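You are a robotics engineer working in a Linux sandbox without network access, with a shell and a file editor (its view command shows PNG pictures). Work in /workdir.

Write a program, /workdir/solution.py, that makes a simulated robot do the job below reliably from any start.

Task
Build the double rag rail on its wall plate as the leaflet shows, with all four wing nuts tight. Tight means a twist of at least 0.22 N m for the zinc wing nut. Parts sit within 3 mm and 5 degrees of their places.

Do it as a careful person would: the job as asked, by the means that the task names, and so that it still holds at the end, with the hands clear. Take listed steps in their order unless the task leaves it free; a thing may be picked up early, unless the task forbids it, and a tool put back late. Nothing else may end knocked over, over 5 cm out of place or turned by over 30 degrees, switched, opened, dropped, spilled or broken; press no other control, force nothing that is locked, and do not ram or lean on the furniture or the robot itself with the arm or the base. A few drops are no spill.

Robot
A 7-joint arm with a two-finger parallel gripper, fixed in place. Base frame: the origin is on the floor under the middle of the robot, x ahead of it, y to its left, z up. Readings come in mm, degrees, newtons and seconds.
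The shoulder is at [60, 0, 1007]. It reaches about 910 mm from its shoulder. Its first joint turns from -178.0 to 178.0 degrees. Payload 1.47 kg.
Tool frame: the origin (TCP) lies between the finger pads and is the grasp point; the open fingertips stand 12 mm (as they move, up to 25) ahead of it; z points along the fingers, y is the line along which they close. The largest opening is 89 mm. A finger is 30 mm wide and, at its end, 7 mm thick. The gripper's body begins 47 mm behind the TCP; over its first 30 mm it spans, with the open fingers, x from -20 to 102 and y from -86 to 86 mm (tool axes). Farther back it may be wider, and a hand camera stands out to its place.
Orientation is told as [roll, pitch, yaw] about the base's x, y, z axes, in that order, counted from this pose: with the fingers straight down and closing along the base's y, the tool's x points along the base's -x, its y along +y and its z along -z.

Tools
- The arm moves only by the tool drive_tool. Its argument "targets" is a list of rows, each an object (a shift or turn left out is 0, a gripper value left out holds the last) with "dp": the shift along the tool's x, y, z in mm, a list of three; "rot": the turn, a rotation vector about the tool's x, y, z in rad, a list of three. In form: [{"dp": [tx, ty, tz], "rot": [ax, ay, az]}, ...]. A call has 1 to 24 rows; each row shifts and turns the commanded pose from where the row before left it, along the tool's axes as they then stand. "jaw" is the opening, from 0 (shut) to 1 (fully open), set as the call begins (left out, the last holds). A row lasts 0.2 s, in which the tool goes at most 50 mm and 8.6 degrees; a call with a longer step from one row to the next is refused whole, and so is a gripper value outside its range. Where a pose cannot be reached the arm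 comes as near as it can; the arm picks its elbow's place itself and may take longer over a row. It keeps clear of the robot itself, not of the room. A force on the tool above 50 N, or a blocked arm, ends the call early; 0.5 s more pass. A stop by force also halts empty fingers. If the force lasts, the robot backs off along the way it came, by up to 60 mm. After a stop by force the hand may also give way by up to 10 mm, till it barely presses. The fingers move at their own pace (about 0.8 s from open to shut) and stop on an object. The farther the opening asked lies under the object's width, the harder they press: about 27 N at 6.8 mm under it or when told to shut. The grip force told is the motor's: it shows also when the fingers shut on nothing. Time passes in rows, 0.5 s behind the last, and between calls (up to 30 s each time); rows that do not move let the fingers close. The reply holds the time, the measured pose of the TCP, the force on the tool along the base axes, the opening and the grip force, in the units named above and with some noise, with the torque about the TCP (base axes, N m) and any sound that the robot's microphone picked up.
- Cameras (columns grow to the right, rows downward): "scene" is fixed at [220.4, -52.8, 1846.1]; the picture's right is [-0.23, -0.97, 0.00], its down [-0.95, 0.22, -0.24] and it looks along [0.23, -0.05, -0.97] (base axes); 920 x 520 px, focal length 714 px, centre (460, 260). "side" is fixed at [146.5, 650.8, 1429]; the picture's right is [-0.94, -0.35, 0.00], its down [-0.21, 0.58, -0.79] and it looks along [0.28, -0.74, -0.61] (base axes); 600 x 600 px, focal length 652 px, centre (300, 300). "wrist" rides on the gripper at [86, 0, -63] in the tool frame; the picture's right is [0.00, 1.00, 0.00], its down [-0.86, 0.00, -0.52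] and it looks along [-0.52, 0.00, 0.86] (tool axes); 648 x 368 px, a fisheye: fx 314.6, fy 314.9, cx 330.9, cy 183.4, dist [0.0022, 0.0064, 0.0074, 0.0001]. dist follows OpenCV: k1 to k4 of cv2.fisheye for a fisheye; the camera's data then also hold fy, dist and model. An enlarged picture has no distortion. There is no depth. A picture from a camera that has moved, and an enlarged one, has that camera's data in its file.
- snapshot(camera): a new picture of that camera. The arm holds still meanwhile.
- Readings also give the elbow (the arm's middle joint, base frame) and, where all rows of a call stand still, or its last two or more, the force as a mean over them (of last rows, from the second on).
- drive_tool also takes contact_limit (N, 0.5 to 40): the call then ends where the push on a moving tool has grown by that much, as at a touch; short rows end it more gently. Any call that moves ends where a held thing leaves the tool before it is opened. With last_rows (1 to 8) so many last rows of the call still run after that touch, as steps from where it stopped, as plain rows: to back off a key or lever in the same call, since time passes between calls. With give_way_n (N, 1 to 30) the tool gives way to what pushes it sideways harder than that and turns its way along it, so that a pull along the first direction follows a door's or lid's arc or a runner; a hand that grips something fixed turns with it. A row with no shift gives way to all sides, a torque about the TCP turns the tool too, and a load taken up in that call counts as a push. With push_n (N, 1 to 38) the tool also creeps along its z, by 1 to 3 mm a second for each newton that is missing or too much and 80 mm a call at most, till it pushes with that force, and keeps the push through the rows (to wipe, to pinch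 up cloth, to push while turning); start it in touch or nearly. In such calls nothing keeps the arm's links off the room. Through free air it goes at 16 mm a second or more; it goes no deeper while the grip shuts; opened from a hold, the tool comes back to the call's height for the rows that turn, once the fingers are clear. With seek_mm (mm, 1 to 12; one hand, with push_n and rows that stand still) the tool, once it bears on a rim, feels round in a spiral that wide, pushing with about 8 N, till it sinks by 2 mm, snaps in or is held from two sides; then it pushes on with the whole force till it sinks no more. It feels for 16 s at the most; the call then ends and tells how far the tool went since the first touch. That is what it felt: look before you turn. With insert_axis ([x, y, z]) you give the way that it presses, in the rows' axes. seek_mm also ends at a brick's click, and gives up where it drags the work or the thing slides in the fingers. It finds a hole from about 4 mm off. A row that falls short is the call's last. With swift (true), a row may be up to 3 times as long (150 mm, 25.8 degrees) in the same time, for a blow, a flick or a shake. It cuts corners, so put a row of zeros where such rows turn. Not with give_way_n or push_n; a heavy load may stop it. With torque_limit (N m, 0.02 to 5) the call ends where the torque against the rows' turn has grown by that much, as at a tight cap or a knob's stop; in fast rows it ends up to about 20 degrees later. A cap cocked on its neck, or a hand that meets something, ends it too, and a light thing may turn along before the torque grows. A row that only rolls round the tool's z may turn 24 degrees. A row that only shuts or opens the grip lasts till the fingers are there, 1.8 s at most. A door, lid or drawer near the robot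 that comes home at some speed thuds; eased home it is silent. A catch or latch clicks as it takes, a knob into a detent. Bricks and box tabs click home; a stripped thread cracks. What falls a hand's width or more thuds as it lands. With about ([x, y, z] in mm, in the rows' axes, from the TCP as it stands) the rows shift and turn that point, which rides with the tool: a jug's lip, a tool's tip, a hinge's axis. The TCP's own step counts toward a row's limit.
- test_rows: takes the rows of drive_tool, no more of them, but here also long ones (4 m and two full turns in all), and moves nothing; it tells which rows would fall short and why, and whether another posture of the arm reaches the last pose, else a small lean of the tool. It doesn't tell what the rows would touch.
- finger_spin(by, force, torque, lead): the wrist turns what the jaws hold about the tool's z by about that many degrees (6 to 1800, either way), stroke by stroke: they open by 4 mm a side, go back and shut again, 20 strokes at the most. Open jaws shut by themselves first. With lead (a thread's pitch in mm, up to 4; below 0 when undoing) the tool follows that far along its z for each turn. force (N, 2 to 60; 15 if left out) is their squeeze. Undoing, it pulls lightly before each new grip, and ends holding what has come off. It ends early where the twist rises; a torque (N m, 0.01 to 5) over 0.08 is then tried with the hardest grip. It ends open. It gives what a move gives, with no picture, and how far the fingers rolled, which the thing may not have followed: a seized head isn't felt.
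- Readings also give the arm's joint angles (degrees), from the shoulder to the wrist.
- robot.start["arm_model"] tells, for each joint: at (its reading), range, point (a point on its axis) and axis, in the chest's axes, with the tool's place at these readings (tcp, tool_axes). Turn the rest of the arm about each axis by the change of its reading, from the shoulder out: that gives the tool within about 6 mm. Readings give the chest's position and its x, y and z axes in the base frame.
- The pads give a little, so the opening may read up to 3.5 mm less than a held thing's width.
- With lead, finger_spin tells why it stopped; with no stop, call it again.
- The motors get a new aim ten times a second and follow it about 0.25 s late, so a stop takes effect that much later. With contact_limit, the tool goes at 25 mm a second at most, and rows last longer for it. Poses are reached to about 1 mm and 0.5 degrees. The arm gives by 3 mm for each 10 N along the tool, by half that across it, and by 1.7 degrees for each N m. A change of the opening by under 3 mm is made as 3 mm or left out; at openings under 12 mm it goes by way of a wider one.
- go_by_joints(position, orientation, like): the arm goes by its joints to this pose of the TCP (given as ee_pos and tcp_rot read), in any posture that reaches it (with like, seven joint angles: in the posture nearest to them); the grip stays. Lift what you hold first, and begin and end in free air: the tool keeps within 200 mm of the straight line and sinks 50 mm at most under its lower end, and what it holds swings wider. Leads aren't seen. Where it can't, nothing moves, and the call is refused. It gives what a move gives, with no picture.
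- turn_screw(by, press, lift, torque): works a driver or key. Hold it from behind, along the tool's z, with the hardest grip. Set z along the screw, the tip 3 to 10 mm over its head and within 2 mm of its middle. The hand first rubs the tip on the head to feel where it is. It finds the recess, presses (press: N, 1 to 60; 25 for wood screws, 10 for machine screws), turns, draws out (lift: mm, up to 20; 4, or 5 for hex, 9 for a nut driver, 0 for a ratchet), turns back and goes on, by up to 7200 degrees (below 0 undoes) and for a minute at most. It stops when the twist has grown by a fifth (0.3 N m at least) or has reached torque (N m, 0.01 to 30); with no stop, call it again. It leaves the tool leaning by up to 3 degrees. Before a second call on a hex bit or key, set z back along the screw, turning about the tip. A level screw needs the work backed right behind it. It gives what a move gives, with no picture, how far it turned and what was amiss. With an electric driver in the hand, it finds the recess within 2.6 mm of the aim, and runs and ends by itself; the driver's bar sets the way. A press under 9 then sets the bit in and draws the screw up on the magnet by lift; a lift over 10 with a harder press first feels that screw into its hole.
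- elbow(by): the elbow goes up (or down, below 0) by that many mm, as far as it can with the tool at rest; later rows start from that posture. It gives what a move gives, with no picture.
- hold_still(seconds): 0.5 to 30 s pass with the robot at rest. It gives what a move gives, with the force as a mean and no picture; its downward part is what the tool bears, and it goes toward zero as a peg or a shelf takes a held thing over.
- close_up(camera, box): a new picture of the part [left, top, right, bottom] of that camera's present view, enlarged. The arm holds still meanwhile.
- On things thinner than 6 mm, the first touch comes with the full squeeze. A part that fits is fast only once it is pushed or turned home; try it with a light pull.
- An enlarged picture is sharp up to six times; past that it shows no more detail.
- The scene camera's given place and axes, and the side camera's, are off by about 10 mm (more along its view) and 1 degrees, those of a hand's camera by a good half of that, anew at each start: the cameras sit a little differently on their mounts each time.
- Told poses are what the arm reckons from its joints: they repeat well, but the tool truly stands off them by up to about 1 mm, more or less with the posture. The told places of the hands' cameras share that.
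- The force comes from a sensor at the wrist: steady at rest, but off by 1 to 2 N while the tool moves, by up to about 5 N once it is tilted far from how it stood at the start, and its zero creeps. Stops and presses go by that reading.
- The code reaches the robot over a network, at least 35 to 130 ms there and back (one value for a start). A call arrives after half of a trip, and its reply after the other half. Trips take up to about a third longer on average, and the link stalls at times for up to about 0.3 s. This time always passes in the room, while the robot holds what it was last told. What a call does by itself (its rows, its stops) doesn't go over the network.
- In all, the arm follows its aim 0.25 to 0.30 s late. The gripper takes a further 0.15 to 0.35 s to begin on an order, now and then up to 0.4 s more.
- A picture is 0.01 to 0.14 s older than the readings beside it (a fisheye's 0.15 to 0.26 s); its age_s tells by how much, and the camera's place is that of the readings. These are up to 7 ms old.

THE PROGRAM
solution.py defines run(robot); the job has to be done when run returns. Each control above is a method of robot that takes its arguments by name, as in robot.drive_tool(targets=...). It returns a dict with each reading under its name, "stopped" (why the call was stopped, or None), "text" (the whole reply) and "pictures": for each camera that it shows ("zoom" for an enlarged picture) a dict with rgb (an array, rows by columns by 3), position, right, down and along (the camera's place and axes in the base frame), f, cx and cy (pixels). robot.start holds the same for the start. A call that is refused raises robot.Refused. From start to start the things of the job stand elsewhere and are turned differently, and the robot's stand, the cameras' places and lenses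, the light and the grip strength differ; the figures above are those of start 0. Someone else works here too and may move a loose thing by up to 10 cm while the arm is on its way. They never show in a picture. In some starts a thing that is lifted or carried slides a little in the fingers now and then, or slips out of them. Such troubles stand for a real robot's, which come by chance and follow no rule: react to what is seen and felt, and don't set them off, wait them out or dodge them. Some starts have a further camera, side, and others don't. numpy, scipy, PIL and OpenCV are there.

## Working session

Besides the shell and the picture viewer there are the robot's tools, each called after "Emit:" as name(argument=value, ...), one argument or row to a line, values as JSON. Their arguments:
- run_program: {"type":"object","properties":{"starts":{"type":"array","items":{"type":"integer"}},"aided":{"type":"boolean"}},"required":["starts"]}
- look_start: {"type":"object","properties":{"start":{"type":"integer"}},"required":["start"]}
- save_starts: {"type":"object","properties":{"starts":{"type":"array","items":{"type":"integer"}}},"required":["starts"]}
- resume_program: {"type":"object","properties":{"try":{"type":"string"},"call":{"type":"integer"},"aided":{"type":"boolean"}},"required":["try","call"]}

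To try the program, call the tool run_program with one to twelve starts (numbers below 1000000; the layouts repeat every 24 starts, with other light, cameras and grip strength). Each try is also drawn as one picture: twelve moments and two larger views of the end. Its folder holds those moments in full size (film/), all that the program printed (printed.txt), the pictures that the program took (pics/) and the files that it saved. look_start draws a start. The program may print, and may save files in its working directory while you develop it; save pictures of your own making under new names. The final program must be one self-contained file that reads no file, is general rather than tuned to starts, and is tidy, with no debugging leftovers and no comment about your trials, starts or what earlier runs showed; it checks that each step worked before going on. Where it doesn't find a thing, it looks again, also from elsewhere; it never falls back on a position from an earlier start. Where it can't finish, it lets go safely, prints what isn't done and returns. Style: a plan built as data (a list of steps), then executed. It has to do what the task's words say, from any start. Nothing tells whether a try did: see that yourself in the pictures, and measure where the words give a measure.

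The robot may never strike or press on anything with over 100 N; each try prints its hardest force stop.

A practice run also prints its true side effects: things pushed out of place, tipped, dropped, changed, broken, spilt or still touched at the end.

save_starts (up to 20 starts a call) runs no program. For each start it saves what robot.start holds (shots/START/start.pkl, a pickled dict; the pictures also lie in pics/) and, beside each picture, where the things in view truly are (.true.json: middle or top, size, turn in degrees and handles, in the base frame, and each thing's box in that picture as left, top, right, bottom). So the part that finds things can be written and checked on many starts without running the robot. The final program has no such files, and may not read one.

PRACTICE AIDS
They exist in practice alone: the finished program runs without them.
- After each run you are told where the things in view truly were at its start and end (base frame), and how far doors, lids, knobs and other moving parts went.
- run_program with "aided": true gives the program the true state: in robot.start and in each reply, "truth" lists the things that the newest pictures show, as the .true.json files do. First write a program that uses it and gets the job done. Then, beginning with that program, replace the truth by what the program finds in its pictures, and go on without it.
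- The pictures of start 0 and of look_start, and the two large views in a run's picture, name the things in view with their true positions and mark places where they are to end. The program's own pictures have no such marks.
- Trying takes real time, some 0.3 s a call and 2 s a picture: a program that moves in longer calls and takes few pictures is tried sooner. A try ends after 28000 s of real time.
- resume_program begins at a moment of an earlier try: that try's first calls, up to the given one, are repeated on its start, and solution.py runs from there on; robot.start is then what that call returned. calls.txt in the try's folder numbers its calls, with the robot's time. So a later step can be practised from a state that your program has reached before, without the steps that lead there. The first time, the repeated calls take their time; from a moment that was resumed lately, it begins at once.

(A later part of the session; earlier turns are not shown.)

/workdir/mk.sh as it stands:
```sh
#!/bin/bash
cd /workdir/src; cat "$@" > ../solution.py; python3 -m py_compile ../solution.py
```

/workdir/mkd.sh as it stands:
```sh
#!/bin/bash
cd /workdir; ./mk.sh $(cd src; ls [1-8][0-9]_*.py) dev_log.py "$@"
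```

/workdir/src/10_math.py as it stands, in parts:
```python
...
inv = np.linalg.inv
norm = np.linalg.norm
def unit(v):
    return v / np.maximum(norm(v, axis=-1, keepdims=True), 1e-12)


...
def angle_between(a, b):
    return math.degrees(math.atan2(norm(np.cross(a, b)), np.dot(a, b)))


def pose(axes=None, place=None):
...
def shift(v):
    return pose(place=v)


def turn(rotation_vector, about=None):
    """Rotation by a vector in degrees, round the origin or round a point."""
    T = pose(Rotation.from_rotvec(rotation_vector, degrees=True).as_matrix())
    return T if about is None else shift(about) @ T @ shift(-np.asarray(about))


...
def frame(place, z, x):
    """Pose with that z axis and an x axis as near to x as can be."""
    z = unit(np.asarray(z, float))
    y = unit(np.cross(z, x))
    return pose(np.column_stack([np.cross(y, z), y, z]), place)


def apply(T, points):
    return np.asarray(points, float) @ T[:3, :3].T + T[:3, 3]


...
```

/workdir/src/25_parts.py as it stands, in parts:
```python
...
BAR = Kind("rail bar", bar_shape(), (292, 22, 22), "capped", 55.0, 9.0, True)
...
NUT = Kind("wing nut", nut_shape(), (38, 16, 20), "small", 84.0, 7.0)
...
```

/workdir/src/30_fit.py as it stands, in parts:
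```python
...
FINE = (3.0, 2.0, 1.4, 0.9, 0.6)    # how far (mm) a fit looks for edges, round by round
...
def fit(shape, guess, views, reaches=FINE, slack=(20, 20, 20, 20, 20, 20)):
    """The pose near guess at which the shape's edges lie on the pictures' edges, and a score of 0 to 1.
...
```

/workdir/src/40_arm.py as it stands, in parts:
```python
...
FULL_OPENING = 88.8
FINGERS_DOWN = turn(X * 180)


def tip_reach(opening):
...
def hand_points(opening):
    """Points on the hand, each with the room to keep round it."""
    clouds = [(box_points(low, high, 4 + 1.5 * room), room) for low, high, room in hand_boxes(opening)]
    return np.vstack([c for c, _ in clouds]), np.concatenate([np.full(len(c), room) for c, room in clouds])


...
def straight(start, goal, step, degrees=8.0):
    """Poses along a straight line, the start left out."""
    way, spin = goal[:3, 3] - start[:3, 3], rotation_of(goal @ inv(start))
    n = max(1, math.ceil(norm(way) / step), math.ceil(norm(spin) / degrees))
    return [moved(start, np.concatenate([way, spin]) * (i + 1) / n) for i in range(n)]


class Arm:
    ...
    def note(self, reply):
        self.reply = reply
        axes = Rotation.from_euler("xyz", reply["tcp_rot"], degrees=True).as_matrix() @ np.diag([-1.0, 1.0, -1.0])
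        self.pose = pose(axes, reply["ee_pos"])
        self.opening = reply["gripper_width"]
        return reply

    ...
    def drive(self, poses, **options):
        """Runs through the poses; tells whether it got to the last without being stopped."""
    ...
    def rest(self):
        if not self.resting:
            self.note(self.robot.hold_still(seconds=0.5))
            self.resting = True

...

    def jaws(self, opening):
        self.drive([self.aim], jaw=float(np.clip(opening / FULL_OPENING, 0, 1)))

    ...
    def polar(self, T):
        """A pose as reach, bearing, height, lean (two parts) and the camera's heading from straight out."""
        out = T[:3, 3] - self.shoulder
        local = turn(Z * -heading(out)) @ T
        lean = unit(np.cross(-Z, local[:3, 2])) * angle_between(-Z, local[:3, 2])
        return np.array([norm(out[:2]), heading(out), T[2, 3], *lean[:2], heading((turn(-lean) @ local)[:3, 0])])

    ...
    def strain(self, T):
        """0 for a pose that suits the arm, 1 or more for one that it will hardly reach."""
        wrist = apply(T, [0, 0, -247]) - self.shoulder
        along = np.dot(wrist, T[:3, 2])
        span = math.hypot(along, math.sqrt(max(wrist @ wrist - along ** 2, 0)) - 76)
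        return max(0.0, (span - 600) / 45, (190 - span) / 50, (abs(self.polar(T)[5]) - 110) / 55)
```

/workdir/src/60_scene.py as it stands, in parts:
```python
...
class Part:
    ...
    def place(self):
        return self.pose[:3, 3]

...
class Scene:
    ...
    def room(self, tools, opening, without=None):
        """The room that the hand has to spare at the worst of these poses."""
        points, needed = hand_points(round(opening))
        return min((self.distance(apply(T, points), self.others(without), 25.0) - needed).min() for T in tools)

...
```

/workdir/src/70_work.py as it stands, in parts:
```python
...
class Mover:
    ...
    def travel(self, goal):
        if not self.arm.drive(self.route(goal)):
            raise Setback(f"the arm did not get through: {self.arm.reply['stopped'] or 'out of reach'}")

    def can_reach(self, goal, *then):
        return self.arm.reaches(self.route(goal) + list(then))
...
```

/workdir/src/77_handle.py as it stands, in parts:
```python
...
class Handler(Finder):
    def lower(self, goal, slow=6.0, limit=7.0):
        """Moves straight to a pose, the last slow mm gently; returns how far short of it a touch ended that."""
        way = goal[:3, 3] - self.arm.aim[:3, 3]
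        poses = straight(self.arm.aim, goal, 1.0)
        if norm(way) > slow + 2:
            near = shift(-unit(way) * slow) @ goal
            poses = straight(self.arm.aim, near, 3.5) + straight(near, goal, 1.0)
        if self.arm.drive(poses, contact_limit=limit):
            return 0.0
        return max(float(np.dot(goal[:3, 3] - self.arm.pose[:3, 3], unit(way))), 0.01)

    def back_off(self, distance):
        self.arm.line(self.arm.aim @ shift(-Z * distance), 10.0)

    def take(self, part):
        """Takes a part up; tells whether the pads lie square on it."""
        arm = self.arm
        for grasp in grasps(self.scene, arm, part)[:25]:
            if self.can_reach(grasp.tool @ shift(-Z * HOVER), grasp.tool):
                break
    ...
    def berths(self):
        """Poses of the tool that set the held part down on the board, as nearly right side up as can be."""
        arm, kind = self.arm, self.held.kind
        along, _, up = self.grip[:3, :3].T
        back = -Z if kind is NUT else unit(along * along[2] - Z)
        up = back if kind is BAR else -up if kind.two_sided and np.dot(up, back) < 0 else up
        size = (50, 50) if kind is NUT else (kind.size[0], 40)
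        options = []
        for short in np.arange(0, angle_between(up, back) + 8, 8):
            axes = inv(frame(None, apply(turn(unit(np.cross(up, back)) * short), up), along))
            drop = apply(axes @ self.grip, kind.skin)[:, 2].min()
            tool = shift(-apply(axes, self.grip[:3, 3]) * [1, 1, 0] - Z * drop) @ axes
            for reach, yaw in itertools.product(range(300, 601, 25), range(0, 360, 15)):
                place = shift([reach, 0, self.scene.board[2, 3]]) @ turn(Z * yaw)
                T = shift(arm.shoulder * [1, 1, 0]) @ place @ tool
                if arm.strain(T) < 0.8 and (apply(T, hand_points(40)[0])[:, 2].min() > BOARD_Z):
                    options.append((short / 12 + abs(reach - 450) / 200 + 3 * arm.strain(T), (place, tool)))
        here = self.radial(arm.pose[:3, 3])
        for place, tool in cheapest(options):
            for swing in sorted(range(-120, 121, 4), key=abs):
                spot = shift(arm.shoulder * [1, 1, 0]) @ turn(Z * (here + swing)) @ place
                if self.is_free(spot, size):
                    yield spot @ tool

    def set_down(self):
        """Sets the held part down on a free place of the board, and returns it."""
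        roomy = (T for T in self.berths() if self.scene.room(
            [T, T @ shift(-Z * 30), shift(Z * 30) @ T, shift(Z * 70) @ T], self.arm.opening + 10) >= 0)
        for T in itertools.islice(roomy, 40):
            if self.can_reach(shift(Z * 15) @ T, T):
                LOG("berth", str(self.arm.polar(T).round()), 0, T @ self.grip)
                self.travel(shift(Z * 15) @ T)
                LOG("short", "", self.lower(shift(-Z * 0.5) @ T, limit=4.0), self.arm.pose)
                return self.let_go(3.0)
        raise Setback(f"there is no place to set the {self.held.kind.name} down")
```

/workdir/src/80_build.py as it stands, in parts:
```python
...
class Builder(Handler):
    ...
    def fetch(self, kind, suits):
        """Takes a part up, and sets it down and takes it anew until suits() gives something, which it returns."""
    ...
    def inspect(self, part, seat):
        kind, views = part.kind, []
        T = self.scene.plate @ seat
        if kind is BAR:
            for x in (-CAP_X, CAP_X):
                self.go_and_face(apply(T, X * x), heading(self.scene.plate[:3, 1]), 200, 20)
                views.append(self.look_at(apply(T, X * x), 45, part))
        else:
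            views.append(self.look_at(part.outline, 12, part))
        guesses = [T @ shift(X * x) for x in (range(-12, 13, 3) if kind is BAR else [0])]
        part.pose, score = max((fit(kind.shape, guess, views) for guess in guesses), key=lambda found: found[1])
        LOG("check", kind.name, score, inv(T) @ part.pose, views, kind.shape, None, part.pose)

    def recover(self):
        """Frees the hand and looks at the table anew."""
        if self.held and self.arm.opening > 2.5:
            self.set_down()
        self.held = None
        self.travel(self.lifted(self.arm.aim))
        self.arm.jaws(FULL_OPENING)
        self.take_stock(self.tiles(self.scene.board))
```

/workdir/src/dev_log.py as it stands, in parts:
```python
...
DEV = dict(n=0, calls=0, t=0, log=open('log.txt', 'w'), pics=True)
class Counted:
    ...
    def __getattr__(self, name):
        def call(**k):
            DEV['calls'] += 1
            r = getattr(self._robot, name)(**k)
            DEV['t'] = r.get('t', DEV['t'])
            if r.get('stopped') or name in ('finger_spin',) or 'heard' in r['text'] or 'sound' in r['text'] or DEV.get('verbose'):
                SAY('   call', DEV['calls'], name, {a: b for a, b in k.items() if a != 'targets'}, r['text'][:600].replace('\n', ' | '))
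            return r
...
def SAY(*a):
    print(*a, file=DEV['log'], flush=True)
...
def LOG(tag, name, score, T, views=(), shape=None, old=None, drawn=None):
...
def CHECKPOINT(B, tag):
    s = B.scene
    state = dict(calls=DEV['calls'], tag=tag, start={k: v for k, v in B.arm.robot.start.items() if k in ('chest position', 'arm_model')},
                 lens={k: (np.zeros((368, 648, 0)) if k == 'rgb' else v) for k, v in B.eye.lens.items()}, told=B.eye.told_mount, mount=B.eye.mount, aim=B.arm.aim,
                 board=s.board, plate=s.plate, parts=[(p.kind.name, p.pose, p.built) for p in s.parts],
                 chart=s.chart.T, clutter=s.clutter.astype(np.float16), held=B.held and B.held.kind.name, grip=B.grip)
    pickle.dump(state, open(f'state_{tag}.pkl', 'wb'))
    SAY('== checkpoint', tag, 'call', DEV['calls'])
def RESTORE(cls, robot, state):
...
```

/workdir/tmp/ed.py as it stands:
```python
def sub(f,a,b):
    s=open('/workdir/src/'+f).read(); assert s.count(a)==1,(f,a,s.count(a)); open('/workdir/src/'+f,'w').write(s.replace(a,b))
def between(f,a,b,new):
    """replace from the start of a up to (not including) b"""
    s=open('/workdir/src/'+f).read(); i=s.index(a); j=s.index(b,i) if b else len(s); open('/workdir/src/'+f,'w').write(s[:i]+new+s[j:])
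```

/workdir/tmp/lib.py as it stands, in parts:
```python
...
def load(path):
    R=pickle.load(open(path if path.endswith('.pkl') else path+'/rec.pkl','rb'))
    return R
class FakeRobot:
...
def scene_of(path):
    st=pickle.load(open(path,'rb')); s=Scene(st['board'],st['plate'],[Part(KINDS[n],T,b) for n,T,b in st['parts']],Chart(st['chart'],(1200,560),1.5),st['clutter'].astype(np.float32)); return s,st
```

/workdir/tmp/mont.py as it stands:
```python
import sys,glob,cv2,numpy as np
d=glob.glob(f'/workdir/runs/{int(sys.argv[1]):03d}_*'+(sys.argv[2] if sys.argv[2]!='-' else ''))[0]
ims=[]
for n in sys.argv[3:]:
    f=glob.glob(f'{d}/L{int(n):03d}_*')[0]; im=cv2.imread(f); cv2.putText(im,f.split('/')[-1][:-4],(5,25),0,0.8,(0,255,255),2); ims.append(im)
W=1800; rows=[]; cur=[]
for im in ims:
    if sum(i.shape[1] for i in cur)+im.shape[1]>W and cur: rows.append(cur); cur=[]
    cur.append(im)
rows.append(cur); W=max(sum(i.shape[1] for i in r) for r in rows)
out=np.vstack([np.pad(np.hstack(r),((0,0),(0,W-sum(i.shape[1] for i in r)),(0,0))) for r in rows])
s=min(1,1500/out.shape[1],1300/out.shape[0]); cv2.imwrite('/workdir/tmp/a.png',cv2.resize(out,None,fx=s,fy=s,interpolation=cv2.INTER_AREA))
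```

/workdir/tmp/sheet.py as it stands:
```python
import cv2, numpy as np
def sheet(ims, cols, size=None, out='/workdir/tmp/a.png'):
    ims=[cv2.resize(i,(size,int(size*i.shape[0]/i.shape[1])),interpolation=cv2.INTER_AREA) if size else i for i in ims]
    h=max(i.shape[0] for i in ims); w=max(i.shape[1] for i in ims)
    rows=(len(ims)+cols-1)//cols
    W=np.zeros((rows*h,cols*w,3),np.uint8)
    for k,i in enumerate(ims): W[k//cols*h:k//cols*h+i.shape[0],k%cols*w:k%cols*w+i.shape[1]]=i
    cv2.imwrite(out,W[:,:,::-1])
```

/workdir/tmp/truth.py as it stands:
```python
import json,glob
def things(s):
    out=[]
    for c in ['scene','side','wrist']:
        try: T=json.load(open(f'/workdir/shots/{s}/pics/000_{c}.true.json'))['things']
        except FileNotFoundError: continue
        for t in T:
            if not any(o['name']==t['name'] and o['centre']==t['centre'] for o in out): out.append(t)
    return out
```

```bash
cd /workdir/tmp; python3 - <<'E'
from ed import *
sub('40_arm.py','''    def jaws(self''','''    def raise_elbow(self):
        """The elbow drifts sideways and down over many moves; this brings it back up."""
        across = unit(np.cross(Z, apply(self.pose, WRIST) - self.shoulder))
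        if abs(np.dot(self.reply["elbow"] - self.shoulder, across)) > 110:
            LOG("elbow", f"{self.reply['elbow']} {self.reply['joint angles']}", 0, self.pose)
            self.note(self.robot.elbow(by=300))
            LOG("elbow", f"{self.reply['elbow']} {self.reply['joint angles']}", 0, self.pose)

    def jaws(self''')
sub('40_arm.py','apply(T, [0, 0, -247])','apply(T, WRIST)')
sub('40_arm.py','''FINGERS_DOWN = turn(X * 180)
''','''FINGERS_DOWN = turn(X * 180)
WRIST = Z * -247.0      # in the tool's frame
''')
sub('70_work.py',''''out of reach'}")
''',''''out of reach'}")
        self.arm.raise_elbow()
''')
between('80_build.py','        guesses = [T @ shift(X * x)','    def recover','''        guesses = [T @ shift(X * x) for x in (range(-12, 13, 3) if kind is BAR else [0])]
        slack = (5, 5, 0.1, 0.05, 0.05, 3) if kind is BAR else (5, 5, 5, 3, 3, 3)
        seen, score = max((fit(kind.shape, guess, views, FINE, slack) for guess in guesses), key=lambda found: found[1])
        LOG("check", kind.name, score, inv(T) @ seen, views, kind.shape, None, seen)
        part.pose = T

''')
E
cd ..; sed -i "s/r\['text'\]\[:600\].replace('\\\\n', ' | ')/' | '.join(l for l in r['text'].split('\\\\n') if not l.startswith(('joint', 'elbow', 'chest')))[:900]/" src/dev_log.py; grep -n "SAY('   call" src/dev_log.py; ./mkd.sh e6.py
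```

```text
13:                SAY('   call', DEV['calls'], name, {a: b for a, b in k.items() if a != 'targets'}, ' | '.join(l for l in r['text'].split('\n') if not l.startswith(('joint', 'elbow', 'chest')))[:900])
```

Emit:
run_program(
  starts=[0],
)

```text
start 0: the program ran to its end; ended at 696 s after 553 calls; force stops 0; side effects: none; picture: runs/012_start0/film.png
truly, at the start (base frame, mm): wall plate middle [510.0, -120.0, 791.0], turned -90.0 degrees; spacer block middle [515.0, 90.0, 759.0], turned -90.0 degrees; lower saddle middle [526.0, 182.0, 756.0], turned -85.0 degrees; upper clamp middle [537.0, 274.0, 753.0], turned -165.0 degrees; steel strap middle [378.0, 215.0, 760.0], turned -90.0 degrees; rail bar middle [398.0, -120.0, 760.0], turned -90.0 degrees; spacer block middle [515.0, -454.0, 759.0], turned -90.0 degrees; lower saddle middle [515.0, -330.0, 756.0], turned -90.0 degrees; upper clamp middle [501.0, -392.0, 756.0], turned -113.0 degrees; steel strap middle [378.0, -455.0, 760.0], turned -90.0 degrees; rail bar middle [318.0, -184.0, 758.0], turned -73.0 degrees; zinc wing nut middle [299.0, 177.0, 750.0], turned 93.0 degrees; zinc wing nut middle [321.0, 27.0, 757.0], turned -35.0 degrees; zinc wing nut middle [571.0, -506.0, 748.0], turned -58.0 degrees; zinc wing nut middle [498.0, -512.0, 748.0], turned 7.0 degrees
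truly, at the end (base frame, mm): wall plate middle [510.0, -120.0, 791.0], turned -90.0 degrees; spacer block middle [511.0, -9.0, 780.0], turned -90.0 degrees; lower saddle middle [510.0, -10.0, 797.0], turned -89.0 degrees; upper clamp middle [511.0, -230.0, 813.0], turned 90.0 degrees; steel strap middle [511.0, -10.0, 822.0], turned -90.0 degrees; rail bar middle [491.0, -118.0, 805.0], turned -90.0 degrees; spacer block middle [511.0, -230.0, 780.0], turned -90.0 degrees; lower saddle middle [511.0, -231.0, 797.0], turned -90.0 degrees; upper clamp middle [510.0, -10.0, 813.0], turned -90.0 degrees; steel strap middle [511.0, -230.0, 822.0], turned -90.0 degrees; rail bar middle [531.0, -119.0, 805.0], turned -90.0 degrees; zinc wing nut middle [299.0, 177.0, 750.0], turned 93.0 degrees; zinc wing nut middle [321.0, 27.0, 757.0], turned -35.0 degrees; zinc wing nut middle [571.0, -506.0, 748.0], turned -58.0 degrees; zinc wing nut middle [498.0, -512.0, 748.0], turned 7.0 degrees; rail board middle [450.0, -120.0, 749.0], turned -90.0 degrees
```

```bash
cd /workdir/runs/012_start0; grep elbow log.txt | head -8 | cut -c1-170; grep -c elbow log.txt; sed -n '/checkpoint 6/,$p' log.txt | grep -v elbow | head -70 | cut -c1-220
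```

```text
  1 c7 t13 elbow [-91.1, 57.8, 1256.8] [-9.4, -40.5, 37.6, 133.7, 12.4, 51.6, 21.8] 0.00 [ 422.2  217.8 1100.5] [173.3  -0.2  48.5]
  2 c8 t14 elbow [-51.9, -20.9, 1281.9] [18.1, -32.1, 17.0, 133.8, -10.5, 51.3, 39.4] 0.00 [ 421.9  217.8 1100.9] [-173.2   -0.2  -48.5]
  3 c16 t20 elbow [-87.0, -71.0, 1255.9] [13.2, -40.1, -43.1, 130.8, -14.4, 52.4, -22.9] 0.00 [ 421.7 -242.8 1100.6] [-173.2    0.2  -48.4]
  4 c17 t22 elbow [-28.1, 29.0, 1290.3] [-26.0, -27.8, -13.6, 130.8, 16.4, 52.7, -46.7] 0.00 [ 421.3 -242.6 1100.5] [-173.3    0.1  -48.5]
 15 c130 t151 elbow [309.0, -39.1, 1165.0] [1.9, 53.1, -65.1, 91.6, 46.1, 49.7, 13.0] 0.00 [ 493.1 -498.6  884. ] [ 122.4 -110.9   21.8]
 16 c131 t153 elbow [218.1, -120.0, 1229.1] [-33.2, 31.8, -15.5, 94.2, -7.1, 39.3, 44.0] 0.00 [ 493.1 -498.8  884.5] [ 122.2 -110.8   21.7]
 19 c148 t180 elbow [-107.9, -29.9, 1250.9] [19.8, -43.1, 33.7, 167.8, 5.9, 41.5, 62.1] 0.00 [287.7 178.5 883.7] [172.  -28.2  30.9]
 20 c149 t181 elbow [-71.0, -64.3, 1267.0] [32.6, -38.8, 18.2, 167.5, -10.5, 42.0, 73.8] 0.00 [288.1 178.7 884.1] [172.  -28.3  30.5]
12
== checkpoint 6 call 400
 93 c401 t500 grasp open 38 width 26 square True polar [590. -42. 781.  -1.   0.  18.] 0.00 [-0.   0.  25.3] [-180.   -0.    0.]
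 94 c405 t504 hover upper clamp 0.86 [ 500.1 -392.1  756. ] [ -0.1   0.  -23.4] moved [-0.3  0.2 -0.1] [ 0.3 -0.4 -0.1]
 95 c408 t511 shut width 26.0 force 27.2 [-0.1, 0.4, 0.3] 0.00 [-0.6  0.3 23.9] [-179.8   -0.4    0.2]
 96 c412 t514 held upper clamp 0.78 [-1.   0.1 23.9] [-179.7    0.3    0. ] moved [-0.4 -0.2  0. ] [ 0.1 -0.1 -0.4]
 97 c416 t518 held upper clamp 0.75 [-1.   0.  23.9] [-179.4    0.3   -0.1] moved [-0.  -0.1  0. ] [ 0.3 -0.1  0. ]
 98 c417 t518 plate  0.70 [ 509.8 -120.5  749.1] [  0.   -0.  -89.8] moved [-0.3 -0.7  0. ] [ 0.   0.  -0.3]
 99 c420 t522 lined  0.00 [-0.1  0.   0.3] [ 0.3  0.2 -0.3]
100 c421 t524 entered [-0.3, 0.3, -0.9] 0.00 [  0.1   0.2 -25.1] [ 0.3  0.2 -0.3]
101 c422 t526 seated h 6.0 [-0.3, 0.1, -0.6] 0.00 [-0.1 -0.  -4.9] [ 0.3  0.2 -0.3]
102 c427 t531 check upper clamp 0.82 [ 0.2 -0.1  0.9] [ 0.  -0.1  0.2]
== checkpoint 7 call 427
103 c428 t531 grasp open 38 width 26 square True polar [550.  30. 778.  -6.   1.  75.] 0.00 [ 0.  -0.  25.3] [ -0. 180.   0.]
104 c432 t538 hover upper clamp 0.79 [536.9 272.3 752.9] [ -4.1  -5.3 -75. ] moved [ 0.2 -0.3  0.3] [ 0.1  0.4 -0.2]
105 c435 t545 shut width 26.0 force 27.0 [-0.2, 0.1, 0.3] 0.00 [-0.2  0.7 24.4] [   0.2 -179.8   -0.6]
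106 c439 t548 held upper clamp 0.76 [-0.2  0.  24.3] [  -0.3 -179.9   -0.6] moved [ 0.  -0.6 -0.1] [ 0.  -0.  -0.3]
107 c443 t553 held upper clamp 0.76 [-0.2  0.1 24.3] [  -0.3 -179.8   -0.8] moved [-0.  0. -0.] [ 0.1  0.1 -0. ]
108 c444 t553 plate  0.73 [ 509.7 -120.6  749.1] [  0.   -0.  -89.9] moved [-0.  -0.1 -0. ] [ 0.  -0.  -0.1]
109 c449 t558 lined  0.00 [0.2 0.2 0.3] [0.1 0.2 0.2]
110 c450 t560 entered [-0.4, 0.2, 0.0] 0.00 [  0.2   0.5 -26.3] [0.1 0.2 0.2]
111 c451 t562 seated h 5.0 [0.2, 0.9, 0.0] 0.00 [-0.4  0.6 -5.1] [0.1 0.2 0.2]
112 c456 t567 check upper clamp 0.83 [-0.5 -0.   0.6] [-0.  -0.1  0.1]
== checkpoint 8 call 456
113 c457 t567 grasp open 38 width 26 square True polar [383.  34. 779.   0.  -1. -34.] 0.00 [ 0.   0.  19.9] [180.  -0.   0.]
114 c461 t573 hover steel strap 0.80 [377.4 214.3 759. ] [0.2 0.1 0.1] moved [-0.1 -0.  -0.5] [-0.1  0.5 -0.2]
115 c464 t580 shut width 26.0 force 26.9 [0.6, 0.2, 0.0] 0.00 [-1.9 -0.1 19.3] [-179.9    0.3   -0.6]
116 c468 t584 held steel strap 0.74 [-2.   0.2 18.9] [179.4  -0.3   0.5] moved [-0.1  0.3 -0.5] [-0.7  0.   0. ]
117 c472 t588 held steel strap 0.80 [-2.3  0.1 19.2] [180.   -0.2   1. ] moved [-0.2 -0.1  0.3] [ 0.6 -0.3  0.1]
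118 c473 t588 plate  0.70 [ 510.  -120.4  749.1] [  0.1   0.  -89.8] moved [0.2 0.2 0. ] [0.  0.  0.1]
119 c480 t596 lined  0.00 [-0.   0.2 -0.2] [0.2 0.  0.2]
120 c481 t599 entered [0.2, 0.4, -0.9] 0.00 [  0.5   0.5 -10.8] [0.2 0.  0.2]
121 c482 t600 seated h 1.0 [-2.1, 0.2, 4.2] 0.00 [ 0.5  0.4 -2.9] [0.3 0.  0.1]
122 c487 t606 check steel strap 0.79 [ 0.4 -0.  -0.4] [ 0.1  0.6 -0.2]
== checkpoint 9 call 487
123 c488 t606 grasp open 38 width 26 square True polar [554. -55. 779.  -1.  -0.  55.] 0.00 [-0.  -0.  19.9] [180.   0.   0.]
124 c492 t612 hover steel strap 0.81 [ 376.4 -455.   758.9] [0.1 0.5 0. ] moved [-0.3 -0.1 -0. ] [ 0.7  0.3 -0.1]
125 c495 t619 shut width 26.0 force 27.0 [0.4, 0.3, 0.4] 0.00 [-0.2 -0.  17.2] [-179.5   -0.3   -0.4]
126 c499 t623 held steel strap 0.79 [-0.1  0.  16.7] [-179.1   -0.    -0.3] moved [ 0.1  0.1 -0.5] [ 0.4  0.1 -0.1]
127 c503 t626 held steel strap 0.77 [-0.1  0.1 16.7] [-179.2    0.    -0.2] moved [-0.  0.  0.] [-0.1  0.  -0. ]
128 c504 t626 plate  0.72 [ 509.5 -120.5  749.2] [  0.   -0.  -89.9] moved [-0.5 -0.1  0. ] [-0.  -0.  -0.1]
129 c509 t631 lined  0.00 [ 0.3 -0.4 -0.3] [ 0.2  0.1 -0.1]
130 c510 t634 entered [-0.5, 0.5, -0.3] 0.00 [  0.3  -0.  -10.8] [0.2 0.  0.4]
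131 c511 t636 seated h 3.0 [-1.7, 0.5, 4.4] 0.00 [ 0.4  0.2 -5.3] [0.2 0.  0.4]
132 c516 t640 check steel strap 0.82 [-0.2 -0.1 -0.5] [ 0.3  0.3 -0.1]
== checkpoint 10 call 516
133 c524 t647 check rail bar 0.44 [-1.6  0.8  0. ] [-0.   0.   0.1]
134 c532 t654 check rail bar 0.47 [-1.3  0.8 -0. ] [-0.  -0.   0.2]
   call 535 drive_tool {'contact_limit': 2.0} t: 663.3 | ee_pos: [369.9, -119.6, 773.2] | tcp_rot: [0.1, -0.2, 158.5] | contact_force: [-0.4, 0.3, 0.4] | ft_torque: [-0.04, -0.07, 0.01] | gripper_width: 0.0 | grip_force:
touch 0 0.0 24.029684417259887 24.275132427291233 [-0.4, 0.2, 0.4]
   call 540 drive_tool {'contact_limit': 2.0} t: 673.2 | ee_pos: [369.8, -121.0, 774.1] | tcp_rot: [0.0, 0.1, 158.5] | contact_force: [-0.6, 0.4, 0.6] | ft_torque: [-0.07, -0.1, 0.01] | gripper_width: 16.0 | grip_force: 
touch 16 16.0 24.929684417259864 24.992635870632718 [-0.6, 0.4, 0.5]
   call 545 drive_tool {'contact_limit': 2.0} t: 683.1 | ee_pos: [369.6, -120.2, 773.9] | tcp_rot: [0.0, 0.1, 159.0] | contact_force: [0.0, 0.4, 0.1] | ft_torque: [-0.05, -0.01, 0.0] | gripper_width: 26.0 | grip_force: 0
touch 26 26.0 24.82968441725984 24.846968922630538 [0.0, 0.4, 0.0]
   call 550 drive_tool {'contact_limit': 2.0} t: 693.4 | ee_pos: [369.8, -121.2, 773.0] | tcp_rot: [0.0, -0.2, 158.5] | contact_force: [0.1, 0.5, 0.7] | ft_torque: [-0.08, -0.01, 0.01] | gripper_width: 38.1 | grip_force:
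touch 38 38.1 23.82968441725984 24.05531888722885 [0.1, 0.4, 0.9]
== checkpoint end call 553
```

```bash
cd /workdir; sed -n '/checkpoint 1 /,/checkpoint 6/p' runs/012_start0/log.txt | grep -n "SETBACK\|call [0-9]* drive" | cut -c1-600; cat > mkr.sh <<'E'
#!/bin/bash
# mkr.sh RUN TAG files...
cd /workdir; python3 - "$1" "$2" <<'P'
import sys,zlib,base64,pickle,glob
d=glob.glob(f'runs/{sys.argv[1]}*')[0]
b=open(f'{d}/state_{sys.argv[2]}.pkl','rb').read(); print(d,'call',pickle.loads(b)['calls'])
open('src/dev_state.py','w').write('import zlib\nSTATE = pickle.loads(zlib.decompress(base64.b64decode(%r)))\n'%base64.b64encode(zlib.compress(b)).decode())
P
shift; shift; ./mkd.sh dev_state.py "$@"
E
chmod +x mkr.sh
cat > src/85_nut.py <<'E'
# ---------------------------------------------------------------------------
# The wing nuts
# ---------------------------------------------------------------------------

class Fitter(Builder):
    def nut_is_upright(self):
        return (angle_between(self.grip[:3, 2], -Z) < 5 and norm(self.grip[:2, 3]) < 2) or None


E
cat > src/e7.py <<'E'
def run(robot):
    B = RESTORE(Fitter, Counted(robot), STATE)
    try:
        B.fetch(NUT, B.nut_is_upright)
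        CHECKPOINT(B, 'nut')
    except Exception:
        SAY(traceback.format_exc()); print(traceback.format_exc()[-400:])
E
./mkr.sh 012 end e7.py
```

```text
31:   call 273 drive_tool {'contact_limit': 5.0} t: 340.3 | ee_pos: [511.5, -231.1, 859.9] | tcp_rot: [0.1, 0.0, 179.8] | contact_force: [0.1, 0.8, -0.6] | ft_torque: [-0.11, 0.01, 0.0] | gripper_width: 26.0 | grip_force: 26.7 | stopped in row 7: the force on the tool changed by as much as was asked; the commanded pose now lies on the row's line, as far along as the tool got
33:!!! SETBACK the lower saddle did not go over the studs
runs/012_start0 call 553
```

Emit:
resume_program(
  try="012_start0",
  call=553,
)

```text
start 0: the program ran to its end; ended at 714 s after 12 calls; force stops 0; side effects: rr nut1 is still touched; picture: runs/013_start0/film.png
truly, at the start (base frame, mm): wall plate middle [510.0, -120.0, 791.0], turned -90.0 degrees; spacer block middle [515.0, 90.0, 759.0], turned -90.0 degrees; lower saddle middle [526.0, 182.0, 756.0], turned -85.0 degrees; upper clamp middle [537.0, 274.0, 753.0], turned -165.0 degrees; steel strap middle [378.0, 215.0, 760.0], turned -90.0 degrees; rail bar middle [398.0, -120.0, 760.0], turned -90.0 degrees; spacer block middle [515.0, -454.0, 759.0], turned -90.0 degrees; lower saddle middle [515.0, -330.0, 756.0], turned -90.0 degrees; upper clamp middle [501.0, -392.0, 756.0], turned -113.0 degrees; steel strap middle [378.0, -455.0, 760.0], turned -90.0 degrees; rail bar middle [318.0, -184.0, 758.0], turned -73.0 degrees; zinc wing nut middle [299.0, 177.0, 750.0], turned 93.0 degrees; zinc wing nut middle [321.0, 27.0, 757.0], turned -35.0 degrees; zinc wing nut middle [571.0, -506.0, 748.0], turned -58.0 degrees; zinc wing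 nut middle [498.0, -512.0, 748.0], turned 7.0 degrees
truly, at the end (base frame, mm): wall plate middle [510.0, -120.0, 791.0], turned -90.0 degrees; spacer block middle [511.0, -9.0, 780.0], turned -90.0 degrees; lower saddle middle [510.0, -10.0, 797.0], turned -89.0 degrees; upper clamp middle [511.0, -230.0, 813.0], turned 90.0 degrees; steel strap middle [511.0, -10.0, 822.0], turned -90.0 degrees; rail bar middle [491.0, -118.0, 805.0], turned -90.0 degrees; spacer block middle [511.0, -230.0, 780.0], turned -90.0 degrees; lower saddle middle [511.0, -231.0, 797.0], turned -90.0 degrees; upper clamp middle [510.0, -10.0, 813.0], turned -90.0 degrees; steel strap middle [511.0, -230.0, 822.0], turned -90.0 degrees; rail bar middle [531.0, -119.0, 805.0], turned -90.0 degrees; zinc wing nut middle [299.0, 177.0, 750.0], turned 93.0 degrees; zinc wing nut middle [320.0, 28.0, 865.0], turned -36.0 degrees; zinc wing nut middle [571.0, -506.0, 748.0], turned -58.0 degrees; zinc wing nut middle [498.0, -512.0, 748.0], turned 7.0 degrees; rail board middle [450.0, -120.0, 749.0], turned -90.0 degrees
e 1647, in run
    B.fetch(NUT, B.nut_is_upright)
    ~~~~~~~^^^^^^^^^^^^^^^^^^^^^^^
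  File "solution.py", line 1524, in fetch
    part = self.find_again(self.set_down())
                           ~~~~~~~~~~~~~^^
  File "solution.py", line 1464, in set_down
    raise Setback(f"there is no place to set the {self.held.kind.name} down")
<run_path>.Setback: there is no place to set the wing nut down
```

```bash
cd /workdir/runs/013*; pwd; cat log.txt | cut -c1-420
```

```text
/workdir/runs/013_start0
  1 c554 t0 grasp open 49 width 37 square False polar [ 257.    6.  777.  -34.    8. -124.] 0.00 [-11.8  -0.7  18.5] [-49.9  40.4 -70.4]
  2 c558 t703 hover wing nut 0.52 [320.5  27.  756.2] [ 82.5 -39.4 -13.1] moved [0.6 0.3 0.1] [1.1 0.1 0.8]
  3 c561 t710 shut width 37.5 force 27.1 [-0.8, 0.2, 0.6] 0.00 [-12.4  -1.1  18.2] [-49.3  39.8 -71.5]
  4 c565 t714 held wing nut 0.61 [-10.9  -0.8  17. ] [-51.7  40.9 -70. ] moved [ 1.5  0.4 -1.2] [-0.6  2.5  1. ]
Traceback (most recent call last):
  File "solution.py", line 1647, in run
    B.fetch(NUT, B.nut_is_upright)
    ~~~~~~~^^^^^^^^^^^^^^^^^^^^^^^
  File "solution.py", line 1524, in fetch
    part = self.find_again(self.set_down())
                           ~~~~~~~~~~~~~^^
  File "solution.py", line 1464, in set_down
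    raise Setback(f"there is no place to set the {self.held.kind.name} down")
<run_path>.Setback: there is no place to set the wing nut down
```

```bash
cd /workdir; sed -n '/checkpoint 3 /,/checkpoint 4/p' runs/012_start0/log.txt | cut -c1-200; cat > tmp/t2.py <<'E'
from lib import *
def LOG(*a): pass
s,st=scene_of('/workdir/runs/012_start0/state_end.pkl')
start=pickle.load(open('/workdir/shots/0/start.pkl','rb'))
B=Fitter(FakeRobot(start)); B.scene=s
p=[p for p in s.parts if p.kind is NUT and abs(p.place[0]-320)<5][0]; s.parts.remove(p); B.held=p
B.grip=shift([-10.9,-0.8,17])@turn([-51.7,40.9,-70]); B.arm.opening=37.5
print(B.grip)
t=time.time()
for i,T in enumerate(B.berths()):
    print(B.arm.polar(T), s.room([T],47.5), time.time()-t)
    if i>10: break
E
cd tmp; python3 t2.py; python3 mont.py 13 - 2 4
```

```text
== checkpoint 3 call 250
 53 c251 t314 grasp open 38 width 26 square True polar [561. -36. 777.  -0.  -0.  36.] 0.00 [-0.   0.  20.8] [-180.   -0.    0.]
 54 c255 t319 hover lower saddle 0.86 [ 513.7 -330.7  755.9] [-0.1  0.2  0.1] moved [-0.4 -0.3 -0. ] [ 0.4  0.1 -0. ]
 55 c258 t326 shut width 26.0 force 27.2 [0.2, 0.4, -0.1] 0.00 [-1.4 -0.3 20.2] [-180.    -0.3   -0.3]
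 56 c262 t330 held lower saddle 0.81 [-1.5  0.1 19.9] [-179.9    0.4   -0.4] moved [-0.1  0.4 -0.3] [ 0.1 -0.  -0.5]
 57 c266 t333 held lower saddle 0.80 [-1.5  0.1 19.9] [-179.9    0.4   -0.3] moved [ 0.  0. -0.] [-0.   0.1  0. ]
 58 c267 t333 plate  0.75 [ 509.5 -120.6  749.2] [ -0.   -0.  -89.9] moved [-0.2 -0.1  0.1] [-0.1 -0.  -0. ]
 59 c272 t338 lined  0.00 [0.4 0.5 0.3] [ 0.  -0.2  0. ]
   call 273 drive_tool {'contact_limit': 5.0} t: 340.3 | ee_pos: [511.5, -231.1, 859.9] | tcp_rot: [0.1, 0.0, 179.8] | contact_force: [0.1, 0.8, -0.6] | ft_torque: [-0.11, 0.01, 0.0] | gripper_width: 
 60 c273 t340 entered [0.1, 0.8, -0.6] 2.34 [  0.6   0.7 -43.3] [ 0.  -0.2  0. ]
!!! SETBACK the lower saddle did not go over the studs
 61 c275 t341 berth [451.  13. 776.  -0.  -0.  -0.] 0.00 [498.6 100.5 756.5] [-0.  -0.  12.9]
 62 c277 t347 short  0.00 [499.7 101.3 777.1] [-178.9  -19.9   -0.5]
 63 c287 t358 elbow [-94.0, -150.9, 1211.9] [38.1, -55.4, -26.3, 143.6, -34.7, 60.0, 26.6] 0.00 [ 420.5   -8.1 1103. ] [-172.9    0.   -48.9]
 64 c288 t359 elbow [-120.1, -57.0, 1237.0] [14.4, -49.3, -11.6, 145.2, -13.8, 52.3, 9.8] 0.00 [ 420.1   -8.  1103.7] [-173.     0.1  -49. ]
 65 c292 t362 elbow [-91.0, -74.1, 1253.0] [13.9, -41.1, -42.9, 131.0, -15.0, 52.9, -22.2] 0.00 [ 420.8 -238.3 1103. ] [-172.9   -0.2  -48.8]
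 66 c293 t363 elbow [-36.1, 23.9, 1287.8] [-22.5, -29.0, -16.1, 131.2, 14.6, 52.5, -45.0] 0.00 [ 421.  -238.  1102.7] [-172.9   -0.1  -48.9]
 67 c300 t368 grasp open 38 width 26 square True polar [450.  13. 778.   0.  -0.   0.] 0.00 [-0.  -0.  20.8] [-180.    0.   -0.]
 68 c304 t379 hover lower saddle 0.84 [498.  101.4 756.5] [ 0.1 -0.1 12.8] moved [-0.4  0.5 -0.8] [-0.1 -0.  -0.2]
 69 c307 t386 shut width 26.0 force 27.3 [0.1, 0.1, 0.1] 0.00 [ 0.4  0.8 21.4] [179.9   0.6  -0. ]
 70 c311 t390 held lower saddle 0.76 [-0.3  0.1 21.7] [179.8  -0.2   0.4] moved [-0.7 -0.7  0.3] [-0.  -0.2 -0.5]
 71 c315 t394 held lower saddle 0.82 [-0.3  0.1 21.8] [179.9  -0.2   0.4] moved [-0. -0.  0.] [ 0.1 -0.  -0. ]
 72 c316 t394 plate  0.74 [ 509.4 -120.5  749. ] [ -0.   -0.1 -89.9] moved [-0.   0.1 -0.2] [-0. -0. -0.]
 73 c325 t403 lined  0.00 [ 0.2  0.2 -0.5] [-0.   0.4  0.1]
 74 c326 t406 entered [0.4, -0.2, -0.2] 0.00 [  0.2   0.6 -41.4] [-0.   0.4  0.1]
 75 c327 t410 seated h 0.0 [-0.1, 0.6, 1.3] 0.00 [ 0.4  0.8 -1. ] [-0.   0.2  0.1]
 76 c332 t414 check lower saddle 0.85 [ 0.8 -0.8  0.3] [ 0.1  0.2 -0.1]
== checkpoint 4 call 332
[[  0.21   0.47   0.86 -10.9 ]
 [ -0.98   0.09   0.19  -0.8 ]
 [  0.01  -0.88   0.48  17.  ]
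 [  0.     0.     0.     1.  ]]
[451.67 -44.87 777.16 -70.64   1.39 -78.5 ] -20.476236732374876 0.4752964973449707
[451.67  15.13 777.16 -70.64   1.39 -78.5 ] -0.6123488167647668 0.48903346061706543
[451.67  19.13 777.16 -70.64   1.39 -78.5 ] -0.611829429571288 0.4908409118652344
[451.67  23.13 777.16 -70.64   1.39 -78.5 ] -0.6113151806674209 0.4926776885986328
[448.39 -44.86 777.16 -68.6  -16.94 -63.51] -16.250781781883653 0.4978523254394531
[448.39  15.14 777.16 -68.6  -16.94 -63.51] -0.6122330695372016 0.511385440826416
[448.39  19.14 777.16 -68.6  -16.94 -63.51] -0.6117151257858557 0.51322340965271
[448.39  23.14 777.16 -68.6  -16.94 -63.51] -0.6112028772006752 0.515040397644043
[445.21 -48.97 777.16 -61.82 -34.22 -48.41] -13.292492565417428 0.5199697017669678
[445.21 -44.97 777.16 -61.82 -34.22 -48.41] -17.02521361331073 0.5237617492675781
[445.21  15.03 777.16 -61.82 -34.22 -48.41] -0.6121255757952548 0.5372109413146973
[445.21  19.03 777.16 -61.82 -34.22 -48.41] -0.6116111055398576 0.5390698909759521
```

View /workdir/tmp/a.png

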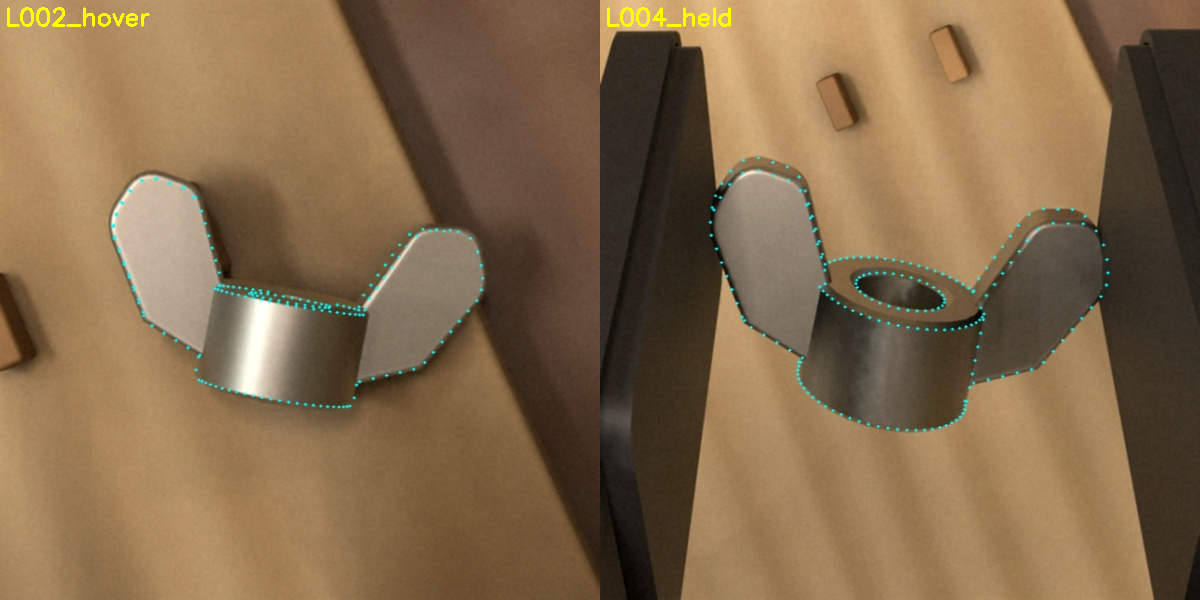

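```bash
cd /workdir/tmp; python3 - <<'E'
from ed import *
between('77_handle.py','    def lower(','    def back_off','''    def lower(self, goal, slow=6.0, limit=7.0):
        """Moves straight to a pose, the last slow mm gently; returns how far short of it a lasting touch ended that."""
        way = unit(goal[:3, 3] - self.arm.aim[:3, 3])
        self.arm.rest()
        free = np.array(self.arm.reply["contact_force"])
        for _ in range(4):
            poses = straight(self.arm.aim, goal, 1.0)
            if len(poses) > slow + 2:
                near = shift(-way * slow) @ goal
                poses = straight(self.arm.aim, near, 3.5) + straight(near, goal, 1.0)
            if self.arm.drive(poses, contact_limit=limit):
                return 0.0
            self.arm.rest()
            short = max(float(np.dot(goal[:3, 3] - self.arm.pose[:3, 3], way)), 0.0)
            if short < 0.8 or np.dot(free - self.arm.reply["contact_force"], way) > limit / 2:
                break
        return short

''')
between('77_handle.py','        options = []\n        for short in','        here = self','''        hand, needed = hand_points(round(arm.opening + 10))
        options = []
        for short in np.arange(0, angle_between(up, back) + 8, 8):
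            axes = inv(frame(None, apply(turn(unit(np.cross(up, back)) * short), up), along))
            underside = apply(axes @ self.grip, kind.skin)[:, 2].min()
            fall = max(0.0, underside - (apply(axes, hand)[:, 2] - needed).min() + 0.1)
            if fall > 4:
                continue
            tool = shift(Z * (fall - underside) - apply(axes, self.grip[:3, 3]) * [1, 1, 0]) @ axes
            for reach, yaw in itertools.product(range(300, 601, 25), range(0, 360, 15)):
                place = shift([reach, 0, self.scene.board[2, 3]]) @ turn(Z * yaw)
                strain = arm.strain(shift(arm.shoulder * [1, 1, 0]) @ place @ tool)
                if strain < 0.8:
                    options.append((short / 12 + fall / 2 + abs(reach - 450) / 200 + 3 * strain, (place, tool)))
''')
sub('77_handle.py','self.arm.opening + 10) >= 0)','self.arm.opening + 10) >= -0.1)')
sub('77_handle.py','self.lower(shift(-Z * 0.5) @ T, limit=4.0)','self.lower(T, limit=4.0)')
sub('dev_log.py',"DEV['t'] = r.get('t', DEV['t'])","DEV['t'] = r.get('t', DEV['t'])")
E
cd ..; ./mkr.sh 012 end e7.py
```

```text
runs/012_start0 call 553
```

Emit:
resume_program(
  try="012_start0",
  call=553,
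)

```text
start 0: the program ran to its end; ended at 898 s after 136 calls; force stops 0; side effects: none; picture: runs/014_start0/film.png
truly, at the start (base frame, mm): wall plate middle [510.0, -120.0, 791.0], turned -90.0 degrees; spacer block middle [515.0, 90.0, 759.0], turned -90.0 degrees; lower saddle middle [526.0, 182.0, 756.0], turned -85.0 degrees; upper clamp middle [537.0, 274.0, 753.0], turned -165.0 degrees; steel strap middle [378.0, 215.0, 760.0], turned -90.0 degrees; rail bar middle [398.0, -120.0, 760.0], turned -90.0 degrees; spacer block middle [515.0, -454.0, 759.0], turned -90.0 degrees; lower saddle middle [515.0, -330.0, 756.0], turned -90.0 degrees; upper clamp middle [501.0, -392.0, 756.0], turned -113.0 degrees; steel strap middle [378.0, -455.0, 760.0], turned -90.0 degrees; rail bar middle [318.0, -184.0, 758.0], turned -73.0 degrees; zinc wing nut middle [299.0, 177.0, 750.0], turned 93.0 degrees; zinc wing nut middle [321.0, 27.0, 757.0], turned -35.0 degrees; zinc wing nut middle [571.0, -506.0, 748.0], turned -58.0 degrees; zinc wing nut middle [498.0, -512.0, 748.0], turned 7.0 degrees
truly, at the end (base frame, mm): wall plate middle [510.0, -120.0, 791.0], turned -90.0 degrees; spacer block middle [511.0, -9.0, 780.0], turned -90.0 degrees; lower saddle middle [510.0, -10.0, 797.0], turned -89.0 degrees; upper clamp middle [511.0, -230.0, 813.0], turned 90.0 degrees; steel strap middle [511.0, -10.0, 822.0], turned -90.0 degrees; rail bar middle [491.0, -118.0, 805.0], turned -90.0 degrees; spacer block middle [511.0, -230.0, 780.0], turned -90.0 degrees; lower saddle middle [511.0, -231.0, 797.0], turned -90.0 degrees; upper clamp middle [510.0, -10.0, 813.0], turned -90.0 degrees; steel strap middle [511.0, -230.0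, 822.0], turned -90.0 degrees; rail bar middle [531.0, -119.0, 805.0], turned -90.0 degrees; zinc wing nut middle [299.0, 177.0, 750.0], turned 93.0 degrees; zinc wing nut middle [498.0, 104.0, 756.0], turned 13.0 degrees; zinc wing nut middle [571.0, -506.0, 748.0], turned -58.0 degrees; zinc wing nut middle [498.0, -512.0, 748.0], turned 7.0 degrees; rag rail leaflet middle [750.0, -21.0, 873.0], turned -84.0 degrees
Traceback (most recent call last):
  File "solution.py", line 1658, in run
    B.fetch(NUT, B.nut_is_upright)
    ~~~~~~~^^^^^^^^^^^^^^^^^^^^^^^
  File "solution.py", line 1536, in fetch
    raise Setback(f"the {kind.name} does not come to lie well in the hand")
<run_path>.Setback: the wing nut does not come to lie well in the hand
```

```bash
cd /workdir/runs/014*; pwd; cat log.txt | cut -c1-320
```

```text
/workdir/runs/014_start0
  1 c554 t0 grasp open 49 width 37 square False polar [ 257.    6.  777.  -34.    8. -124.] 0.00 [-11.8  -0.7  18.5] [-49.9  40.4 -70.4]
  2 c558 t703 hover wing nut 0.51 [320.6  26.8 756.2] [ 82.4 -39.4 -13. ] moved [0.6 0.1 0. ] [1.  0.1 0.8]
  3 c562 t711 shut width 37.5 force 27.1 [-0.4, 0.4, 0.3] 0.00 [-11.9  -1.3  18.9] [-49.2  39.7 -71.5]
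  4 c566 t715 held wing nut 0.63 [-10.6  -0.7  17.3] [-51.8  41.  -70.5] moved [ 1.3  0.6 -1.6] [-0.9  2.6  0.5]
  5 c567 t715 berth [452.  16. 778. -71.   1. -79.] 0.00 [495.5 113.3 762.1] [47.6  6.8 13.4]
  6 c570 t722 short  0.00 [493.7 126.5 778.8] [101.4 -61.5  60.6]
  7 c580 t733 examine wing nut 0.57 [497.  100.6 756. ] [120.4  13.4   7.3]
  8 c581 t733 grasp open 49 width 37 square False polar [449.  12. 777. -10.   0. -89.] 0.00 [-11.4   0.   19. ] [-38.3  38.3 -84. ]
  9 c585 t745 hover wing nut 0.54 [496.6 100.6 756.1] [121.3  14.    6.9] moved [-0.4  0.1  0.1] [0.9 0.6 0.2]
 10 c589 t753 shut width 38.1 force 27.1 [-0.4, 0.1, 0.4] 0.00 [-10.   -0.4  19.7] [-38.1  37.3 -84.4]
 11 c593 t757 held wing nut 0.53 [-9.5 -0.1 19.5] [-39.6  40.5 -80.7] moved [ 0.6  0.3 -0.2] [2.1 3.4 2.1]
 12 c594 t757 berth [451.  14. 776. -72.   4. -92.] 0.00 [499.9  94.6 761. ] [55.9  4.4 12. ]
 13 c597 t764 short  0.00 [496.5 111.3 776.5] [ 91.9 -74.7  66.1]
 14 c607 t775 examine wing nut 0.60 [501.1  84.9 755.6] [120.7  10.9   6. ]
 15 c608 t775 grasp open 49 width 37 square False polar [449.  11. 775.   0.   0.  89.] 0.00 [-4.1  0.  19.6] [-45.9 -45.9  81.3]
 16 c612 t785 hover wing nut 0.68 [500.9  84.8 756.1] [120.6  10.8   5.9] moved [-0.2 -0.1  0.5] [-0.1 -0.  -0.1]
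 17 c616 t794 shut width 38.1 force 27.5 [0.2, 0.8, 0.4] 0.00 [-5.3  0.1 18.8] [-46.  -46.3  81.3]
 18 c620 t797 held wing nut 0.71 [-4.8  0.  18.8] [-46.  -46.7  81.5] moved [ 0.5 -0.1 -0.1] [ 0.  -0.2  0.3]
 19 c621 t797 berth [450.  13. 775.  -9.   0.  90.] 0.00 [500.9  90.1 757.1] [111.5  11.4   7.4]
 20 c624 t803 short  0.00 [499.   98.7 775. ] [108.5 134.8  -8. ]
 21 c634 t815 examine wing nut 0.55 [501.4  89.  755.9] [120.4  12.7   6.7]
 22 c635 t815 grasp open 49 width 37 square False polar [451.  10. 777. -10.   0. -89.] 0.00 [-11.4  -0.   19. ] [-38.3  38.3 -84. ]
 23 c639 t828 hover wing nut 0.55 [501.1  89.  755.9] [121.2  13.    6.6] moved [-0.3  0.  -0. ] [0.8 0.2 0.2]
 24 c643 t836 shut width 38.1 force 26.3 [-0.2, 0.1, 0.7] 0.00 [-10.8   0.   18.2] [-37.9  37.6 -84.3]
 25 c647 t840 held wing nut 0.52 [-10.2   0.   18. ] [-39.3  40.9 -80.9] moved [ 0.5  0.  -0.2] [2.1 3.4 1.8]
 26 c648 t840 berth [451.  16. 776. -72.   4. -93.] 0.00 [495.7 112.6 761. ] [55.9  5.3 14.3]
 27 c651 t846 short  0.00 [492.  127.  776.8] [ 93.5 -73.7  68.2]
 28 c661 t857 examine wing nut 0.55 [497.8 102.6 755.6] [120.4  13.8   7.6]
 29 c662 t857 grasp open 49 width 37 square False polar [450.  13. 775.   0.  -0.  92.] 0.00 [-0.   0.1 19.6] [-45.3 -47.1  82.9]
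 30 c666 t868 hover wing nut 0.66 [497.6 102.8 756. ] [120.3  13.8   7.7] moved [-0.3  0.2  0.4] [-0.1 -0.   0. ]
 31 c670 t876 shut width 38.1 force 27.0 [-0.1, 1.1, 0.4] 0.00 [-0.6 -0.3 19.4] [-45.4 -47.4  83.1]
 32 c674 t880 held wing nut 0.67 [-0.5  0.1 19.3] [-45.4 -47.4  82.9] moved [ 0.   0.4 -0.1] [ 0.1 -0.  -0.2]
 33 c675 t880 berth [450.  14. 775.  -9.   0.  92.] 0.00 [497.9 103.8 756.2] [111.4  13.2   8.6]
   call 678 drive_tool {'contact_limit': 4.0} t: 885.1 | ee_pos: [496.4, 108.3, 775.3] | tcp_rot: [-0.2, -8.5, -74.3] | contact_force: [0.1, 0.4, 0.3] | ft_torque: [-0.04, -0.03, 0.01] | gripper_width: 38.1 | grip_force: 26.7 | stopped in row 9: the force on the tool changed by as much as was asked; the commanded pose 
 34 c679 t886 short  0.05 [496.4 108.3 775.3] [104.6 138.   -8. ]
 35 c689 t898 examine wing nut 0.50 [498.1 103.3 756.4] [-17.7 150.7 -85.4]
Traceback (most recent call last):
  File "solution.py", line 1658, in run
    B.fetch(NUT, B.nut_is_upright)
    ~~~~~~~^^^^^^^^^^^^^^^^^^^^^^^
  File "solution.py", line 1536, in fetch
    raise Setback(f"the {kind.name} does not come to lie well in the hand")
<run_path>.Setback: the wing nut does not come to lie well in the hand
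```

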